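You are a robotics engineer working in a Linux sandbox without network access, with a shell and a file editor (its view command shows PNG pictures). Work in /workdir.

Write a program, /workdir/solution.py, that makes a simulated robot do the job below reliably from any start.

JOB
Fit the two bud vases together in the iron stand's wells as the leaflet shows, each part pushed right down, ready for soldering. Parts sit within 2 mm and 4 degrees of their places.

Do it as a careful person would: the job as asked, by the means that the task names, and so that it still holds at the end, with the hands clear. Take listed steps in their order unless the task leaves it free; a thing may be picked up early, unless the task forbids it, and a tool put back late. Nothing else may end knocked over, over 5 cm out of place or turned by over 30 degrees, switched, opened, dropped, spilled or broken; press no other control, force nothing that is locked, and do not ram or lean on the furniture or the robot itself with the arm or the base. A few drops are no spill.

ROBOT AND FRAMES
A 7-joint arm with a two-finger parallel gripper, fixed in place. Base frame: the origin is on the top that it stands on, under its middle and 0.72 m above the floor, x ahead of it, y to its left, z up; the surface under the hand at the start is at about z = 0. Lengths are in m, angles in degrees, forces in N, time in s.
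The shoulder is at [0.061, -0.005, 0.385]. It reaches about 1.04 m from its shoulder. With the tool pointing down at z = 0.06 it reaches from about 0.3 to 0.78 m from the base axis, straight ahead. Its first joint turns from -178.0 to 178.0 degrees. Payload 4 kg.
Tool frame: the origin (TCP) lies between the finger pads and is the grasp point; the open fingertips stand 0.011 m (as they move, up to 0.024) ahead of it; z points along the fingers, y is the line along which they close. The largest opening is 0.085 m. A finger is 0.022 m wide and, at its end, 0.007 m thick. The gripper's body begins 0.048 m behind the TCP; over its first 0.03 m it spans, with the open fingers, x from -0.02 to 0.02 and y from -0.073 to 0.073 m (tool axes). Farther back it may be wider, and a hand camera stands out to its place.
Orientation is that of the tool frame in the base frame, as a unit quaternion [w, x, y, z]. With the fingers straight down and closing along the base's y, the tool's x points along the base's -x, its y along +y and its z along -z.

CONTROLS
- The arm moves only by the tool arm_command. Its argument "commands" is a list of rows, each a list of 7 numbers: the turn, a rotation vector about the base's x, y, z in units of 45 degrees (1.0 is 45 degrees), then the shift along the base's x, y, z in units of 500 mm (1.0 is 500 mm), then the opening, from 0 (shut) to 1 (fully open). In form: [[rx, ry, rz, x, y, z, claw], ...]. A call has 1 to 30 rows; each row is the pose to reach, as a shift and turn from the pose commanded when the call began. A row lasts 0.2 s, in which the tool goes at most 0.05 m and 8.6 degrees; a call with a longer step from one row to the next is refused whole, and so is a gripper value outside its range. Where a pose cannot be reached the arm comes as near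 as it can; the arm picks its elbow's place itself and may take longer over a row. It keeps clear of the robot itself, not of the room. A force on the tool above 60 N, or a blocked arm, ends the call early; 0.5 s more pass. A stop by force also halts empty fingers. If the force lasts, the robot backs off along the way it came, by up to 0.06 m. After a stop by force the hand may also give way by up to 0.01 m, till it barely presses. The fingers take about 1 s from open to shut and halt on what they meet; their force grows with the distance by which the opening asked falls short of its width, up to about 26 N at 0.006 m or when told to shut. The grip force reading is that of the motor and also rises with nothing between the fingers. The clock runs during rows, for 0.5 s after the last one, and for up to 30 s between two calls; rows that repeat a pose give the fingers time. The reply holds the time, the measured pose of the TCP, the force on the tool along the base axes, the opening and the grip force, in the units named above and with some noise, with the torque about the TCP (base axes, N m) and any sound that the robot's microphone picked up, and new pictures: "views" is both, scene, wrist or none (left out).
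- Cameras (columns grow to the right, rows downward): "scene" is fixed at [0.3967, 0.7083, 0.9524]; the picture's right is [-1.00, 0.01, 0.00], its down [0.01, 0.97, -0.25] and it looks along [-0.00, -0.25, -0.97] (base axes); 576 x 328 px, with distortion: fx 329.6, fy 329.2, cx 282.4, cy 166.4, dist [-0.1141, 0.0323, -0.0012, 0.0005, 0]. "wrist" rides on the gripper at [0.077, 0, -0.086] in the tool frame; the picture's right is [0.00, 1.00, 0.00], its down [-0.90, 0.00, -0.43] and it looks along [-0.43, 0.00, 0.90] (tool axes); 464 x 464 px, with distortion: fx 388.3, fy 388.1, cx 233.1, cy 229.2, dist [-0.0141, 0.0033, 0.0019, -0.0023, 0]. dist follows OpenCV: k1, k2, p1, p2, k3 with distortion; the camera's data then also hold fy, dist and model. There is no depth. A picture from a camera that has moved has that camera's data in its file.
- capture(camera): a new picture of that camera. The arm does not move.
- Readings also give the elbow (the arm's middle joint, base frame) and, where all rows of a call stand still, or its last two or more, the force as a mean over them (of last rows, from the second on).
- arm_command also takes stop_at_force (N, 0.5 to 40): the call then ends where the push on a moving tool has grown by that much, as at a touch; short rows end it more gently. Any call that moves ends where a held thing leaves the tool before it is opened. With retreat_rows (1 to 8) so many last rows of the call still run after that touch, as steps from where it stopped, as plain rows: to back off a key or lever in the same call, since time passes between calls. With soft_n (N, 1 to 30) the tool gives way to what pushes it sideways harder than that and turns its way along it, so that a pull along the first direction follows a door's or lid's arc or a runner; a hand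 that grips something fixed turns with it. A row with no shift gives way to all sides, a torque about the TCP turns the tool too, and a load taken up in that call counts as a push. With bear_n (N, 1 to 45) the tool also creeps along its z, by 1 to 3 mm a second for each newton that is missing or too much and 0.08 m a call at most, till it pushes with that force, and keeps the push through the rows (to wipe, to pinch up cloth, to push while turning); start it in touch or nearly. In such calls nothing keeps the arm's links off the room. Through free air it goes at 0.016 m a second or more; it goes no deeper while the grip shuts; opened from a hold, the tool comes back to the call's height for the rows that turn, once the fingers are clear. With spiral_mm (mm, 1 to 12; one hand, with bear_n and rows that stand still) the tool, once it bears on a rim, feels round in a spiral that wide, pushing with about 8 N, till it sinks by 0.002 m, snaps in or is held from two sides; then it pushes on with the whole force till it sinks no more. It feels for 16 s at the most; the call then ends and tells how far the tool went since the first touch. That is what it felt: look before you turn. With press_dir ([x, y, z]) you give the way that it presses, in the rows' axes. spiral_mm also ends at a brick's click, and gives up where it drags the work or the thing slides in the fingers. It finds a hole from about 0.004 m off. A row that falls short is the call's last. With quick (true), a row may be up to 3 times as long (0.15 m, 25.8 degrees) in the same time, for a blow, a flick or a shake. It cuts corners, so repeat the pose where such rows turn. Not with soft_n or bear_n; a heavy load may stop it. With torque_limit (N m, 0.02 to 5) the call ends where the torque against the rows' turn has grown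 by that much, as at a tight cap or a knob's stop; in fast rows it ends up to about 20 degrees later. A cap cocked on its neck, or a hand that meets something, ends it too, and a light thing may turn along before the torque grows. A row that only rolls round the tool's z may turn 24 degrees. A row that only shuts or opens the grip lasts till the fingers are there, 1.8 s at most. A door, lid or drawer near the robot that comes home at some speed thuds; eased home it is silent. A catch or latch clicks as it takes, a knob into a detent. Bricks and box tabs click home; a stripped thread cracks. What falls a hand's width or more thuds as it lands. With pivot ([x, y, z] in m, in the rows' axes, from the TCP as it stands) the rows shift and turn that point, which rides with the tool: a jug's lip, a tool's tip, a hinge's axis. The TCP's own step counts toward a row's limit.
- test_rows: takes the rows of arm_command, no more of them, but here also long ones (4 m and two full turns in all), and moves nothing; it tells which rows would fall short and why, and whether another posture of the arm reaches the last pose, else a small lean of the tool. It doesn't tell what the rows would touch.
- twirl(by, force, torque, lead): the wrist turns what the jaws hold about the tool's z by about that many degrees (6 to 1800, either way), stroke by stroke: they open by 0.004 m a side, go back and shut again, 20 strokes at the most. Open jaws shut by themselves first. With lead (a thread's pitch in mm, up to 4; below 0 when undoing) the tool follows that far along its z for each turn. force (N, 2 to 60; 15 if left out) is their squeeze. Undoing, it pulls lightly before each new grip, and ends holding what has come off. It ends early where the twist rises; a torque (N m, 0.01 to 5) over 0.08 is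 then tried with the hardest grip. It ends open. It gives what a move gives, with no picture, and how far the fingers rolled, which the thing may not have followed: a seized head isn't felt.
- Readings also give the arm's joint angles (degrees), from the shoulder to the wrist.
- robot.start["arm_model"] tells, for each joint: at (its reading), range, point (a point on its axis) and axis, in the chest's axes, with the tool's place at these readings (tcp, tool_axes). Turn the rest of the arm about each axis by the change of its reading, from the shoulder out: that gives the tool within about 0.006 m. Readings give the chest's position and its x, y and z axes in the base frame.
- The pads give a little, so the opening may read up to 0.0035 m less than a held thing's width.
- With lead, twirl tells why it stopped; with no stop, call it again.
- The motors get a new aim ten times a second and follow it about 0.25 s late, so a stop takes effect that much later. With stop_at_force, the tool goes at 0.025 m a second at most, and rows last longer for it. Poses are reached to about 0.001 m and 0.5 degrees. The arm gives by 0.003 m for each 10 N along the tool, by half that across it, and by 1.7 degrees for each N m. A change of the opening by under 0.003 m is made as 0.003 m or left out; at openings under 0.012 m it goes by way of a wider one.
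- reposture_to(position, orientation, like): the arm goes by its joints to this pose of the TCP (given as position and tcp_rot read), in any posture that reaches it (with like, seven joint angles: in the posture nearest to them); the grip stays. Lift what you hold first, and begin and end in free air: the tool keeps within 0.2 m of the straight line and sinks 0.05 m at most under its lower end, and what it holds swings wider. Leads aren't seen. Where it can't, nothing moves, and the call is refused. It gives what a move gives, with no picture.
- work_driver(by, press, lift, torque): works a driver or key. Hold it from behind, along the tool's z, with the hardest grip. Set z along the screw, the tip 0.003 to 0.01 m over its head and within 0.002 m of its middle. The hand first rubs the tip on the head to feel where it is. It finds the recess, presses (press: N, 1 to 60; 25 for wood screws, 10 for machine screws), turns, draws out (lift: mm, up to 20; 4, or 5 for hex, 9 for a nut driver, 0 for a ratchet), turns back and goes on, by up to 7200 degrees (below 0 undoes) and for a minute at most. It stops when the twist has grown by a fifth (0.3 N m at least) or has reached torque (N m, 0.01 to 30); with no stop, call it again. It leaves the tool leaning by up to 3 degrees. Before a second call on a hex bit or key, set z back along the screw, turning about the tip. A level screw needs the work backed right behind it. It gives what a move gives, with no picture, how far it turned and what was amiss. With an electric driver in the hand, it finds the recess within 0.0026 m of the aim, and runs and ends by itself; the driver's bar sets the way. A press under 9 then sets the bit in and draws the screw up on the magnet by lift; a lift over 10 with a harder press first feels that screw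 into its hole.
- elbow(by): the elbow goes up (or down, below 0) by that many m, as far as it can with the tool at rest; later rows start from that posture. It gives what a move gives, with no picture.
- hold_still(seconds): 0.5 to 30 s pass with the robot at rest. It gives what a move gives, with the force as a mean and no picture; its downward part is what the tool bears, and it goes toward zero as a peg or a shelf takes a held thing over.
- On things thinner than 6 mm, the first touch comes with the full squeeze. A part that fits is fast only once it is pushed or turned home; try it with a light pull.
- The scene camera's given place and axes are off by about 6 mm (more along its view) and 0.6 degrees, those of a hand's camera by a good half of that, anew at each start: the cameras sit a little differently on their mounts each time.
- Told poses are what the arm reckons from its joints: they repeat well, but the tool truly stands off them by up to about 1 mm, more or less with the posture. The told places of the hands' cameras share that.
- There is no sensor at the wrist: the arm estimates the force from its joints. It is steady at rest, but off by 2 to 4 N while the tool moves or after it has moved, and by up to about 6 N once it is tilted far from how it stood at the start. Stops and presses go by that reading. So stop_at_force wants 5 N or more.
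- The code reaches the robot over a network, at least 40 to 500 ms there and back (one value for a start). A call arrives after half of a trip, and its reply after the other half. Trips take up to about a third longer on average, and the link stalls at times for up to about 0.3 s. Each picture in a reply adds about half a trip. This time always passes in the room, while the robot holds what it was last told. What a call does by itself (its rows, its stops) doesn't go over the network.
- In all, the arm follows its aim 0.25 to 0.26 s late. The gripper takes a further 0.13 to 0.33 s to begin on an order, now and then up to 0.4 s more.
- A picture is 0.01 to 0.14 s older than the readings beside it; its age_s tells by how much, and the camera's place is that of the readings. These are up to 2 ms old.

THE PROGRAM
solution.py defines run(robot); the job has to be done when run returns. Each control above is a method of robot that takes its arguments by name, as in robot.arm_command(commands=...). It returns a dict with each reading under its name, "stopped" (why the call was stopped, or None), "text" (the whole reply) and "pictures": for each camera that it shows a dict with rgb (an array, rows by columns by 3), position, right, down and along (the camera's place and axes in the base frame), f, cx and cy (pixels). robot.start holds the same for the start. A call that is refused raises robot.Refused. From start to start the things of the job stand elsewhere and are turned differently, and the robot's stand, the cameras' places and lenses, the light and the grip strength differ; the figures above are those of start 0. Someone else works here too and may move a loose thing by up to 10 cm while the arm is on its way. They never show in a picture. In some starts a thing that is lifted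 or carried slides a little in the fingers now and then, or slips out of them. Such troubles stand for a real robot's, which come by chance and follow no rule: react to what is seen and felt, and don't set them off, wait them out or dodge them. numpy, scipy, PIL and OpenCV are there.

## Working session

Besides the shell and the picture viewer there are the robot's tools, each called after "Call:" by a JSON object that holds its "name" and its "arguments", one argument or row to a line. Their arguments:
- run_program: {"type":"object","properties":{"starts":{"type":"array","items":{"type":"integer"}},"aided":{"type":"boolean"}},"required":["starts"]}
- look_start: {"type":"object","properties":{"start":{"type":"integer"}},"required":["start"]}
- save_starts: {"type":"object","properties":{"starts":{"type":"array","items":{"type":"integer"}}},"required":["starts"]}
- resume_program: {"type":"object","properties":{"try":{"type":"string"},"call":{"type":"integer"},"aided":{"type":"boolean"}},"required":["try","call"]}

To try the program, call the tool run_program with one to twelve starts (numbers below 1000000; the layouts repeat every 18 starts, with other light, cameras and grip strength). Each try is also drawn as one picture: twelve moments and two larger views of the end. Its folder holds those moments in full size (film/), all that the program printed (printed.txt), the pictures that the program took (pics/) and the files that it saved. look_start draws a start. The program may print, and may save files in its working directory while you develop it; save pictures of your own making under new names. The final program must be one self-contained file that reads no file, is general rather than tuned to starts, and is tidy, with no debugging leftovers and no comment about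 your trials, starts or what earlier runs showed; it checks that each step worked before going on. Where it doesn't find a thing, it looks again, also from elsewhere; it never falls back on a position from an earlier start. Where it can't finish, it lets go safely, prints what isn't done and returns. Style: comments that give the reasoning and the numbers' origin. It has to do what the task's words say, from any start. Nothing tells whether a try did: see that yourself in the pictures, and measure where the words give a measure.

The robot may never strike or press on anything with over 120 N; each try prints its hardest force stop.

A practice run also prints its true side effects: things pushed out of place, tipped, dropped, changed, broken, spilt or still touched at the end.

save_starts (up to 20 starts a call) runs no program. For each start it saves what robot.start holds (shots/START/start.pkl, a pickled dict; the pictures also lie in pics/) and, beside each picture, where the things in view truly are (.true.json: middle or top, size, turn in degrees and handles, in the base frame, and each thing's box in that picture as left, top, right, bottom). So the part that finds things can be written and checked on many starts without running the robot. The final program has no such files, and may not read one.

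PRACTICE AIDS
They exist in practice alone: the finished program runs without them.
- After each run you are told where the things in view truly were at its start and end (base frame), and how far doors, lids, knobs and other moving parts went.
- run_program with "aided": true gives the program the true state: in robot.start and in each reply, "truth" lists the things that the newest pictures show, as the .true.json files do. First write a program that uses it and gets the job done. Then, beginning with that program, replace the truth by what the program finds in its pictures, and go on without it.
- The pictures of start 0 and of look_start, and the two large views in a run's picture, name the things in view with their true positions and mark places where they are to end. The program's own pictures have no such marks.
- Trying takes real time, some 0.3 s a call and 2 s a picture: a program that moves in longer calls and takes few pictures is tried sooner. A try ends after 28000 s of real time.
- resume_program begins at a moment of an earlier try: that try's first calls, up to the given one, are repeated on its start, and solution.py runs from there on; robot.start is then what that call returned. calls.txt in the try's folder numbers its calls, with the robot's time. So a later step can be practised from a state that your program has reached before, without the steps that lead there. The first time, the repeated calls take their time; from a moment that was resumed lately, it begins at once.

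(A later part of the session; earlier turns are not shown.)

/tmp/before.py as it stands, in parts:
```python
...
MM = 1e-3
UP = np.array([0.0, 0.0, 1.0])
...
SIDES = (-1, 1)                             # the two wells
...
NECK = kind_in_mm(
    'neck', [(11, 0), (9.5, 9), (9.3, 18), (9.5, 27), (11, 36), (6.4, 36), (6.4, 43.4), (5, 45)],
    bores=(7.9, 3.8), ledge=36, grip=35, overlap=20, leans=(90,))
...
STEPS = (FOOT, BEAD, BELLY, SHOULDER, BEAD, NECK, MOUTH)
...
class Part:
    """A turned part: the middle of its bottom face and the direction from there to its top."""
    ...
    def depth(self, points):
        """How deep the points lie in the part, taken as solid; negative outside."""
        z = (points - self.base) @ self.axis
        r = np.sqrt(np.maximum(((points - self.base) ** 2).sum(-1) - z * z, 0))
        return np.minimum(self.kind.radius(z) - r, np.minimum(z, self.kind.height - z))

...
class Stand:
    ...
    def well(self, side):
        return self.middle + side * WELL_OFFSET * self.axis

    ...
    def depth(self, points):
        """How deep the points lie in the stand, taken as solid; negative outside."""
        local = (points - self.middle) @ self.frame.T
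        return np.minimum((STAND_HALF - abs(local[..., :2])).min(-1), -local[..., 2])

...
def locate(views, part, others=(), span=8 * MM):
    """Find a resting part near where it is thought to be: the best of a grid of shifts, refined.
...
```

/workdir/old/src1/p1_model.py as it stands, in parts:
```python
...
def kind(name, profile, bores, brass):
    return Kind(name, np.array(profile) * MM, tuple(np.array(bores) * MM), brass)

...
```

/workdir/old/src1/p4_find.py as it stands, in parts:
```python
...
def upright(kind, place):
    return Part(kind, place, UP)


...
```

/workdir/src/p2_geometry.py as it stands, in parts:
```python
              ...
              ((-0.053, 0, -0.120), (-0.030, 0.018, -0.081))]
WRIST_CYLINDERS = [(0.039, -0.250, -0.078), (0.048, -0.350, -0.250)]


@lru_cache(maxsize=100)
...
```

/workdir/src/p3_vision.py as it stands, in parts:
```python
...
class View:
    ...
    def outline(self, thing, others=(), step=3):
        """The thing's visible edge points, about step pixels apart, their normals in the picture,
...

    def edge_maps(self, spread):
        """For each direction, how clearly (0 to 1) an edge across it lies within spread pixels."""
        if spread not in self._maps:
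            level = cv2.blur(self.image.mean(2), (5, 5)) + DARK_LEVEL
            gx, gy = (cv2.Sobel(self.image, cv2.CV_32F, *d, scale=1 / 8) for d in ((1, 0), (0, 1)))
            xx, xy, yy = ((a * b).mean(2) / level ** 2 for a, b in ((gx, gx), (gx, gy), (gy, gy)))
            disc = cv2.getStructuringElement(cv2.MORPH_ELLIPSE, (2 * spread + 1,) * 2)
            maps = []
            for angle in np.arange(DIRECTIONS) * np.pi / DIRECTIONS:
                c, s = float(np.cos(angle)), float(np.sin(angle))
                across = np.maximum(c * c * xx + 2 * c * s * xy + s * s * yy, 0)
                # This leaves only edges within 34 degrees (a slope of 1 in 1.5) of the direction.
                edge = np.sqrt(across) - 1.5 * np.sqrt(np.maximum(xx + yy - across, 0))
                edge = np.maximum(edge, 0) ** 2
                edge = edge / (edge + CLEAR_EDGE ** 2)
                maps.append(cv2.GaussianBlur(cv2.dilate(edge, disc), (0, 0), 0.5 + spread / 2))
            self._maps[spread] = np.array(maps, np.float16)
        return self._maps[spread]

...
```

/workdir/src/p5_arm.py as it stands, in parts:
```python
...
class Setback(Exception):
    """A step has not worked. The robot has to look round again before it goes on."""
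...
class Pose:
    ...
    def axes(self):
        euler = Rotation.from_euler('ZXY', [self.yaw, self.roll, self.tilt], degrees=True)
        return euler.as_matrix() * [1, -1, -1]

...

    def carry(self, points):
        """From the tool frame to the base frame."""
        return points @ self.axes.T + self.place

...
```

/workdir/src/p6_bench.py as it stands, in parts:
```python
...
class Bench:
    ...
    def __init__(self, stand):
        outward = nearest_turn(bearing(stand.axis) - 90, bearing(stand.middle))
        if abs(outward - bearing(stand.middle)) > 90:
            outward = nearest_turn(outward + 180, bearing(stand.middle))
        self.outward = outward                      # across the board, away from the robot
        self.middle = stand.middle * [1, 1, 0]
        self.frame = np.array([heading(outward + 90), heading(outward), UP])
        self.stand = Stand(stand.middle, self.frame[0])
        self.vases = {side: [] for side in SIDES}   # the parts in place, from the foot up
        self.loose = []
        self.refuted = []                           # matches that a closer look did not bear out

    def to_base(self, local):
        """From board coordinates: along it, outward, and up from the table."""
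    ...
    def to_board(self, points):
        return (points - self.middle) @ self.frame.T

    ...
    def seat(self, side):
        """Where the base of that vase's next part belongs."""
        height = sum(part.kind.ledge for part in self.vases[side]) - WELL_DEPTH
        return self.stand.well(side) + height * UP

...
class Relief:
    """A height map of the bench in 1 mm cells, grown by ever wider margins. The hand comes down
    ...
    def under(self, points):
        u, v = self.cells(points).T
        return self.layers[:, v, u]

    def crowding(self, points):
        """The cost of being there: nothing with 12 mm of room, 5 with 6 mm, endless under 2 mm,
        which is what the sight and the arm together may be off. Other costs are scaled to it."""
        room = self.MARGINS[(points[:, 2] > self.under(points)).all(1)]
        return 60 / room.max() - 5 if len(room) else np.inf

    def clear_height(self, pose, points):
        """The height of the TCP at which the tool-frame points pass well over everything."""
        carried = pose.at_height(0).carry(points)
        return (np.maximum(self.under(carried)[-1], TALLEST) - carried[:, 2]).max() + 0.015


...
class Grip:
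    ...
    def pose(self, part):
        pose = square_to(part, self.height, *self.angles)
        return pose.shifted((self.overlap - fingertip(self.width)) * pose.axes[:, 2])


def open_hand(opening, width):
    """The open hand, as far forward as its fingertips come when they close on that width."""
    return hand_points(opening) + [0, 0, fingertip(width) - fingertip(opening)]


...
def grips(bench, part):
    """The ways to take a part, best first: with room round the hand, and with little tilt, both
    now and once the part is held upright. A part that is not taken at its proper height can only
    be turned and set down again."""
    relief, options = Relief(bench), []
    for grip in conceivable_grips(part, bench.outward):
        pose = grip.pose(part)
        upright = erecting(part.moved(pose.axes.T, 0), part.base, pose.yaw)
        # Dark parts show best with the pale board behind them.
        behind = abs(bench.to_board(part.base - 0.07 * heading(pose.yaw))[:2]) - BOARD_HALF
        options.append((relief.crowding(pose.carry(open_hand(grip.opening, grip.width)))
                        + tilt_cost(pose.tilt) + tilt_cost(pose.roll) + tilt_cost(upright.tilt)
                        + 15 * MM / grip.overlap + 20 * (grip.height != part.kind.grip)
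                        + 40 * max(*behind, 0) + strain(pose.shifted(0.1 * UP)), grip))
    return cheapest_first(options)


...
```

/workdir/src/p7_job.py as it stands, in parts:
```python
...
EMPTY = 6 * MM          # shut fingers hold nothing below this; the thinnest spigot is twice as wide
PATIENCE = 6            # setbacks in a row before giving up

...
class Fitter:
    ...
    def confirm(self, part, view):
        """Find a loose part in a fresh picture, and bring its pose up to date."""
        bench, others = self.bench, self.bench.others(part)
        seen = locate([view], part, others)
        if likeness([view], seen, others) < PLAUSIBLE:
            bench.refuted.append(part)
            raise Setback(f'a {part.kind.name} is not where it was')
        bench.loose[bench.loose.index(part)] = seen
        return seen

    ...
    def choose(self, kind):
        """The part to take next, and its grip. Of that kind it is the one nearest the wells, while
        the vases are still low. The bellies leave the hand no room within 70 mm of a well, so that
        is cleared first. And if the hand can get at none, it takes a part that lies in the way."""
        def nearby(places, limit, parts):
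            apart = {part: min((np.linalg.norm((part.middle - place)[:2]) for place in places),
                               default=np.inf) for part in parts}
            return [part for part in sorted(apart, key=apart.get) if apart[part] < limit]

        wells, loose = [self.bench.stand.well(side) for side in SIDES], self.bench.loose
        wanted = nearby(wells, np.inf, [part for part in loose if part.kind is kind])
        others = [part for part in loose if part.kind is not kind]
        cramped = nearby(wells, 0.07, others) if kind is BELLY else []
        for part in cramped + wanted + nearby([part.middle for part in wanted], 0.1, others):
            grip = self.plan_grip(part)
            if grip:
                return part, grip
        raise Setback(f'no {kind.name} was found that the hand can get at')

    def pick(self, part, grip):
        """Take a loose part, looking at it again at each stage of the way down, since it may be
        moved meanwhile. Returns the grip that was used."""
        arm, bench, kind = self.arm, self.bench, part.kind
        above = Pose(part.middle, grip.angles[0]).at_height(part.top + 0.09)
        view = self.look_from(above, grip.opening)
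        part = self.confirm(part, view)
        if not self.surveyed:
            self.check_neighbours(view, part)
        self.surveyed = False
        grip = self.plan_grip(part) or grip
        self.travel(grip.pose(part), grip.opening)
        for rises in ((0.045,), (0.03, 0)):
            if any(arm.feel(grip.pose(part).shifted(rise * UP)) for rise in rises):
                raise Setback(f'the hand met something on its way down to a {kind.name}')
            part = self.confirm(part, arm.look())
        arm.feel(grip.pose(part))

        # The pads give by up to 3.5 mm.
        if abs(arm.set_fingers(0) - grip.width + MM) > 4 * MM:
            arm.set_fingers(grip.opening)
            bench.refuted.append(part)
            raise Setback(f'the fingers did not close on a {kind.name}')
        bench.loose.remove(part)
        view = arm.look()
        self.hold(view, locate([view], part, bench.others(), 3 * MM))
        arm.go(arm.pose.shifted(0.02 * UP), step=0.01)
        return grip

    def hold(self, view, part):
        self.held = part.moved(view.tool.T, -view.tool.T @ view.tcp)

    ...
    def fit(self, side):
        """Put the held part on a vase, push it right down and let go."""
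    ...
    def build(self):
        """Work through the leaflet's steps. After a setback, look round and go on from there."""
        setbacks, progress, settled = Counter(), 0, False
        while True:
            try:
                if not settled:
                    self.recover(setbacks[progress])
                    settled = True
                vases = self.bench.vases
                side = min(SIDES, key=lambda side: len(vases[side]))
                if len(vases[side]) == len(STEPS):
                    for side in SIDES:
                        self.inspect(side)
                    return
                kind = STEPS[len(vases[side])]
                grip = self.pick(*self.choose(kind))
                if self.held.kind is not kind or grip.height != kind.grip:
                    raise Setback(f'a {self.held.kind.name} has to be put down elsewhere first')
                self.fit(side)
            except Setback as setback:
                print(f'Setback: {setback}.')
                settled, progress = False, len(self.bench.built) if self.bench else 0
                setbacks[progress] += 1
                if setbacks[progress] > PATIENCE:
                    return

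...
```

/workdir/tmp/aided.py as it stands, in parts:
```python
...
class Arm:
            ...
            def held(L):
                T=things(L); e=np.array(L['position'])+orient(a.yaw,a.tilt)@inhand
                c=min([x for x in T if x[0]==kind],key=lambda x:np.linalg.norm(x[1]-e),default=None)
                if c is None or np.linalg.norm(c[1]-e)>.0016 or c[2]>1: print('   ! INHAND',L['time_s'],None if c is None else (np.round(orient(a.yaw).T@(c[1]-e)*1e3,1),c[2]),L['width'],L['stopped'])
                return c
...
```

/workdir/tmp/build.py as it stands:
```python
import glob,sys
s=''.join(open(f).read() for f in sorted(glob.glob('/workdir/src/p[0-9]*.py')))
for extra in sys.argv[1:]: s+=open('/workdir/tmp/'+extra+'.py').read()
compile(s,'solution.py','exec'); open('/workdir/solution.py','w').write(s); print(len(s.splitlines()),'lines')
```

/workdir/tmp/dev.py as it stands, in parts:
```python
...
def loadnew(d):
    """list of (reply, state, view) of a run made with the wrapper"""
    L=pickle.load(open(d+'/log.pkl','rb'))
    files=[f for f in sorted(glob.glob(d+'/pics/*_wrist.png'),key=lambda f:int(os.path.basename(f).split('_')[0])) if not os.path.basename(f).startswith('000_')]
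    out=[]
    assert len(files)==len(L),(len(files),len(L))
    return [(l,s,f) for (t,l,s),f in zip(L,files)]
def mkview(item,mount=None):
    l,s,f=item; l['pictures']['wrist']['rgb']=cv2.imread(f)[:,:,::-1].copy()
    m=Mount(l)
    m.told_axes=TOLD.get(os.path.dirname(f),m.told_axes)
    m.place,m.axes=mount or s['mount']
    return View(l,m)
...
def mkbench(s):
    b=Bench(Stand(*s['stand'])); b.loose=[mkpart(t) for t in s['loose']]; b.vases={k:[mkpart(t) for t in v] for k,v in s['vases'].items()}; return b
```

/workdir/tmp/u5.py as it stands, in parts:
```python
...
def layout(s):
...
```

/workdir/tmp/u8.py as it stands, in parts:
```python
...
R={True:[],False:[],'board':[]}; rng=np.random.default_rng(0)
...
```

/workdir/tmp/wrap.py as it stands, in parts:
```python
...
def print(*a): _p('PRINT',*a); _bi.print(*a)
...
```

View /workdir/tmp/m.png

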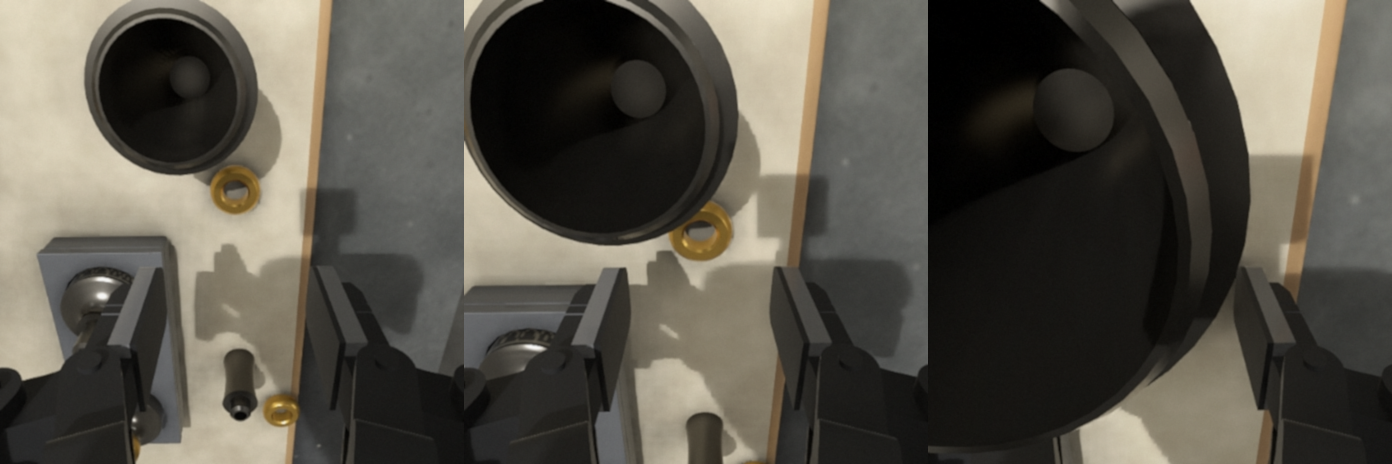

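```bash
cd /workdir && cp -r src old/src_019 && grep -n "Relief(" src/*.py && python3 - <<'E'
def sub(f,a,b):
    s=open('src/'+f).read(); assert s.count(a)==1,(f,a,s.count(a)); open('src/'+f,'w').write(s.replace(a,b))
sub('p2_geometry.py','''WRIST_CYLINDERS = [(0.039, -0.250, -0.078), (0.048, -0.350, -0.250)]
''','''WRIST_CYLINDERS = [(0.039, -0.250, -0.078), (0.048, -0.350, -0.250)]
LENS = np.array([0.077, 0, -0.086])         # of the wrist camera, as stated
''')
sub('p3_vision.py','''    def edge_maps(self, spread):
''','''    def hides(self, part, others):
        """Whether the other parts hide most of what would show of this one."""
        return self.outline(part, others)[2] < 0.5 * self.outline(part)[2]

    def edge_maps(self, spread):
''')
sub('p5_arm.py','''    def carry(self, points):
''','''    def resembles(self, other):
        return (np.linalg.norm(self.place - other.place) < 0.02
                and Rotation.from_matrix(self.axes @ other.axes.T).magnitude() < np.radians(35))

    def carry(self, points):
''')
sub('p6_bench.py','''        self.refuted = []                           # matches that a closer look did not bear out
''','''        self.refuted = []                           # matches that a closer look did not bear out
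        self.failures = []                          # poses in which a grip has not worked
''')
sub('p6_bench.py','''    def clear_height(self, pose, points):
''','''    def blocks(self, start, end):
        """Whether anything stands in the straight line between two points."""
        line = np.linspace(start, end, 40)
        return (line[:, 2] < self.under(line)[0]).any()

    def clear_height(self, pose, points):
''')
sub('p6_bench.py','''    """The ways to take a part, best first: with room round the hand, and with little tilt, both
    now and once the part is held upright. A part that is not taken at its proper height can only
    be turned and set down again."""
    relief, options = Relief(bench), []
''','''    """The ways to take a part, best first: with room round the hand, with little tilt, both now
    and once the part is held upright, with the part in sight, and unlike any that has failed. A
    part that is not taken at its proper height can only be turned and set down again."""
    relief, surroundings, options = Relief(bench), Relief(bench, without=part), []
''')
sub('p6_bench.py','''                        + 15 * MM / grip.overlap + 20 * (grip.height != part.kind.grip)
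''','''                        + 15 * MM / grip.overlap + 20 * (grip.height != part.kind.grip)
                        + 8 * surroundings.blocks(pose.carry(LENS), part.middle)
                        + 5 * sum(map(pose.resembles, bench.failures))
''')
sub('p7_job.py','''PATIENCE = 6 ''','''PATIENCE = 9 ''')
sub('p7_job.py','''        """Find a loose part in a fresh picture, and bring its pose up to date."""
        bench, others = self.bench, self.bench.others(part)
''','''        """Find a loose part in a fresh picture, and bring its pose up to date. If it is hidden
        from there, the fingers will have to tell."""
        bench, others = self.bench, self.bench.others(part)
        if view.hides(part, others):
            return part
''')
sub('p7_job.py','''        raise Setback(f'no {kind.name} was found that the hand can get at')
''','''        self.bench.refuted.clear()                  # it may have been ruled out wrongly
        raise Setback(f'no {kind.name} was found that the hand can get at')

    def take(self, kind):
        """Get a part of that kind into the fingers, held so that it can be fitted."""
        part, grip = self.choose(kind)
        try:
            grip = self.pick(part, grip)
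        except Setback:
            self.bench.failures.append(grip.pose(part))
            raise
        if part.kind is not kind or grip.height != kind.grip:
            raise Setback(f'a {part.kind.name} has to be put down elsewhere first')
''')
sub('p7_job.py','''        self.hold(view, locate([view], part, bench.others(), 3 * MM))
''','''        if not view.hides(part, bench.others()):
            part = locate([view], part, bench.others(), 3 * MM)
        self.hold(view, part)
''')
sub('p7_job.py','''                kind = STEPS[len(vases[side])]
                grip = self.pick(*self.choose(kind))
                if self.held.kind is not kind or grip.height != kind.grip:
                    raise Setback(f'a {self.held.kind.name} has to be put down elsewhere first')
                self.fit(side)
''','''                self.take(STEPS[len(vases[side])])
                self.fit(side)
''')
E
awk 'length>100{print FILENAME": "FNR": "$0}' src/*.py; cat tmp/u5.py; cat > tmp/b3.py <<'E'
exec(open('/workdir/tmp/dev.py').read())
L=loadnew('/workdir/runs/020_start105')
for i in (33,34,35):
    it=L[i]; v=mkview(it); b=mkbench(it[1])
    bead=min(b.loose,key=lambda p:np.linalg.norm(p.middle-[.313,.584,.017])); print(v.hides(bead,b.others(bead)))
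for k in range(5):
    t=time.time(); g=grips(b,bead)[0]; p=g.pose(bead)
    print(np.round(np.array(g.angles)-[b.outward,0,0]),g.opening,Relief(b).crowding(p.carry(open_hand(g.opening,g.width))),Relief(b,bead).blocks(p.carry(LENS),bead.middle),'%.2fs'%(time.time()-t)); b.failures.append(p)
E
python3 tmp/b3.py
```

```text
src/p6_bench.py:235:    relief, options = Relief(bench), []
src/p6_bench.py:251:    relief, width, options = Relief(bench), held.kind.width, []
src/p6_bench.py:263:    relief, options = Relief(bench), []
src/p7_job.py:40:        arm, relief, body = self.arm, Relief(self.bench), self.body(opening)
exec(open('/workdir/tmp/dev.py').read())
def layout(s):
    T=[]
    for c in ('scene','wrist'):
        for t in json.load(open(f'/workdir/shots/{s}/pics/000_{c}.true.json'))['things']:
            if not any(t['name']==u['name'] and t['centre']==u['centre'] for u in T): T.append(t)
    st=[t for t in T if 'stand' in t['name']]
    start=pickle.load(open(f'/workdir/shots/{s}/start.pkl','rb'))
    mid,d=find_board(start['pictures']['scene'],[])
    a=round(bearing(d)/45)*45
    if st: mid=np.array(st[0]['centre'])
    b=Bench(Stand(np.append(mid[:2],STAND_TOP),heading(a)))
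    b.loose=[Part(globals()[NAME[t['name']]],np.r_[t['centre'][:2],t['foot_top_z'][0]],UP) for t in T if t['name'] in NAME]
    return b,bool(st)
if __name__=='__main__':
  for s in range(int(sys.argv[1]),int(sys.argv[2])):
    b,st=layout(s); print('start',s,st,len(b.loose),b.middle,b.outward)
    for kind in STEPS:
        for side in SIDES:
            parts=sorted([p for p in b.loose if p.kind is kind],key=lambda p:np.linalg.norm(p.middle-b.middle))
            for p in parts:
                g=grips(b,p)
                if not g: print('   NONE',kind.name,b.to_board(p.middle)*1e3); continue
                g=g[0]; c=Relief(b).crowding(g.pose(p).carry(open_hand(g.opening,g.width)))
                if g.angles[1] or c>6: print('   ',kind.name,np.round(b.to_board(p.middle)*1e3),'yaw',g.angles[0]-b.outward,'tilt',g.angles[1],'open %.0f'%(g.opening*1e3),'crowd',c)
                b.loose.remove(p); break
            b.vases[side].append(Part(kind,b.seat(side),UP))
False
False
True
[-50.   0.   0.] 0.045799999999999993 2.5 False 0.27s
[-90.   0.   0.] 0.045799999999999993 2.5 False 0.25s
[80.  0.  0.] 0.045799999999999993 5.0 False 0.25s
[-50.   0.   0.] 0.045799999999999993 2.5 False 0.26s
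[-90.   0.   0.] 0.045799999999999993 2.5 False 0.27s
```

```bash
cd /workdir && cat > tmp/u6.py <<'E'
__name__='x'
exec(open('/workdir/tmp/u5.py').read())
real=Relief.blocks
for s in range(18):
    b,st=layout(s); out=[]
    for kind in STEPS:
        for side in SIDES:
            W=[b.stand.well(k) for k in SIDES]
            parts=sorted([p for p in b.loose if p.kind is kind],key=lambda p:min(np.linalg.norm((p.middle-w)[:2]) for w in W))
            for p in parts[:1]:
                d=[]
                for f in (lambda *a:False,real):
                    Relief.blocks=f; g=grips(b,p)[0]; ps=g.pose(p)
                    d.append((round(g.angles[0]-b.outward),g.angles[1],float(Relief(b).crowding(ps.carry(open_hand(g.opening,g.width)))),bool(real(Relief(b,p),ps.carry(LENS),p.middle))))
                if d[0]!=d[1] or d[1][3] or d[1][2]>6: out.append((kind.name,d))
                b.loose.remove(p)
            b.vases[side].append(Part(kind,b.seat(side),UP))
    print(s,out)
E
python3 tmp/u6.py; python3 tmp/build.py wrap
```

```text
0 []
1 []
2 []
3 []
4 [('bead', [(10, 0, 10.0, False), (10, 0, 10.0, False)])]
5 [('neck', [(120, 10, 10.0, False), (120, 10, 10.0, False)])]
6 []
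7 []
8 [('neck', [(-130, 20, 25.0, False), (-130, 20, 25.0, False)])]
9 []
10 []
11 []
12 []
13 []
14 []
15 [('bead', [(90, 0, 2.5, True), (-50, 0, 2.5, False)])]
16 []
17 [('bead', [(30, 0, 10.0, False), (30, 0, 10.0, False)])]
1615 lines
```

```bash
cd /workdir && cat > tmp/u7.py <<'E'
__name__='x'
exec(open('/workdir/tmp/u5.py').read())
for s in (8,5):
    b,st=layout(s)
    for kind in STEPS:
        for side in SIDES:
            W=[b.stand.well(k) for k in SIDES]
            p=sorted([p for p in b.loose if p.kind is kind],key=lambda p:min(np.linalg.norm((p.middle-w)[:2]) for w in W))[0]
            if kind is NECK:
                print(s,np.round(b.to_board(p.middle)*1e3),'well dist',min(np.linalg.norm((p.middle-w)[:2]) for w in W))
                for g in grips(b,p)[:6]:
                    ps=g.pose(p); H=open_hand(g.opening,g.width); P=ps.carry(H); R=Relief(b)
                    d=[(float(-o.depth(P).max()*1e3),o.kind.name,np.round(H[o.depth(P).argmax()]*1e3)) for o in b.others(p)]
                    print('   ',round(g.angles[0]-b.outward),g.angles[1],'open %.0f'%(g.opening*1e3),R.crowding(P),min(d,key=lambda x:x[0]))
            b.loose.remove(p)
            b.vases[side].append(Part(kind,b.seat(side),UP))
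E
python3 tmp/u7.py; grep -E "== neck" runs/017_start26/dbg.txt runs/012_start8/dbg.txt
```

```text
8 [-63. -60.  34.] well dist 0.0627222024700644
    -130 20 open 33 25.0 (9.191519484076117, 'shoulder', array([-53., -18., -80.]))
    -140 20 open 40 25.0 (10.740904740285277, 'shoulder', array([-53., -18., -79.]))
    -140 20 open 33 25.0 (11.035915606915868, 'shoulder', array([-53., -18., -80.]))
    20 -30 open 40 25.0 (3.5148774210497225, 'shoulder', array([100.,   0., -74.]))
    20 -30 open 33 25.0 (4.861484196925659, 'shoulder', array([100.,   0., -75.]))
    10 -30 open 40 25.0 (3.2302677027753086, 'shoulder', array([100., -11., -74.]))
8 [152.  -4.  34.] well dist 0.10708633798968156
    20 0 open 40 2.5 (10.391116995859237, 'shoulder', array([-20.,  67., -89.]))
    50 0 open 40 2.5 (16.232558927604327, 'mouth', array([-11., -27.,  -5.]))
    10 0 open 40 2.5 (12.502349199803014, 'shoulder', array([-20.,  67., -89.]))
    60 0 open 40 2.5 (11.421943300659487, 'mouth', array([ -8., -34.,  12.]))
    0 0 open 40 2.5 (13.365656208167483, 'shoulder', array([  0.,  67., -89.]))
    70 0 open 40 2.5 (7.541535208295293, 'mouth', array([ -8., -34.,  12.]))
5 [ 60. -67.  34.] well dist 0.06865857557508753
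    120 10 open 33 10.0 (6.592898940396313, 'shoulder', array([-53.,  18., -80.]))
    40 -30 open 40 5.0 (9.666164657267661, 'shoulder', array([ 80.,  22., -74.]))
    30 -30 open 40 5.0 (7.4752944610345855, 'shoulder', array([ 80.,  22., -74.]))
    40 -20 open 33 10.0 (5.810635862571051, 'shoulder', array([ 70.,  22., -75.]))
    -20 -30 open 40 5.0 (8.694216933945825, 'shoulder', array([100., -11., -74.]))
    -10 -30 open 40 5.0 (9.300137282638323, 'shoulder', array([100.,   0., -74.]))
5 [-235.    5.   34.] well dist 0.19006577808748212
    -70 0 open 40 1.0 (106.89342576279829, 'shoulder', array([-53., -18., -89.]))
    -110 0 open 40 1.0 (106.98382481225288, 'shoulder', array([-53.,  18., -89.]))
    -20 0 open 40 2.5 (93.6951564361019, 'shoulder', array([-20., -67., -41.]))
    -10 0 open 40 2.5 (93.76288470267956, 'shoulder', array([-20., -67., -89.]))
    0 0 open 40 2.5 (96.28460205403928, 'shoulder', array([  0., -67., -70.]))
    -40 0 open 40 2.5 (103.0331941311211, 'shoulder', array([-20., -67., -89.]))
runs/017_start26/dbg.txt: 249.5 #147 == neck [-63. -60.  34.] lean 0 h 35 yaw 0 tilt 0 roll 0 ov 20.0 open 40 crowd 2.5
runs/017_start26/dbg.txt: 255.4 #150 == neck [-63. -60.  34.] lean 0 h 35 yaw 0 tilt 0 roll 0 ov 20.0 open 40 crowd 2.5
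runs/017_start26/dbg.txt: 603.1 #366 == neck [152.  -3.  34.] lean 0 h 35 yaw 50 tilt 0 roll 0 ov 20.0 open 40 crowd 2.5
runs/017_start26/dbg.txt: 612.0 #370 == neck [152.  -3.  34.] lean 0 h 35 yaw 40 tilt 0 roll 0 ov 20.0 open 40 crowd 2.5
runs/017_start26/dbg.txt: 653.0 #398 == neck [227.  57.  34.] lean 0 h 35 yaw 50 tilt 0 roll 0 ov 20.0 open 40 crowd 2.5
runs/017_start26/dbg.txt: 659.6 #401 == neck [227.  57.  34.] lean 0 h 35 yaw 40 tilt 0 roll 0 ov 20.0 open 40 crowd 2.5
runs/012_start8/dbg.txt: 721.8 #383 == neck [-63. -60.  34.] lean 0 h 35 yaw -130 tilt 20 open 33 crowd 25.0
runs/012_start8/dbg.txt: 728.0 #386 == neck [-63. -60.  34.] lean 0 h 35 yaw -130 tilt 20 open 33 crowd 25.0
runs/012_start8/dbg.txt: 783.8 #416 == neck [152.  -3.  34.] lean 0 h 35 yaw 50 tilt 0 open 40 crowd 2.5
runs/012_start8/dbg.txt: 790.6 #419 == neck [152.  -3.  34.] lean 0 h 35 yaw 30 tilt 0 open 40 crowd 2.5
```

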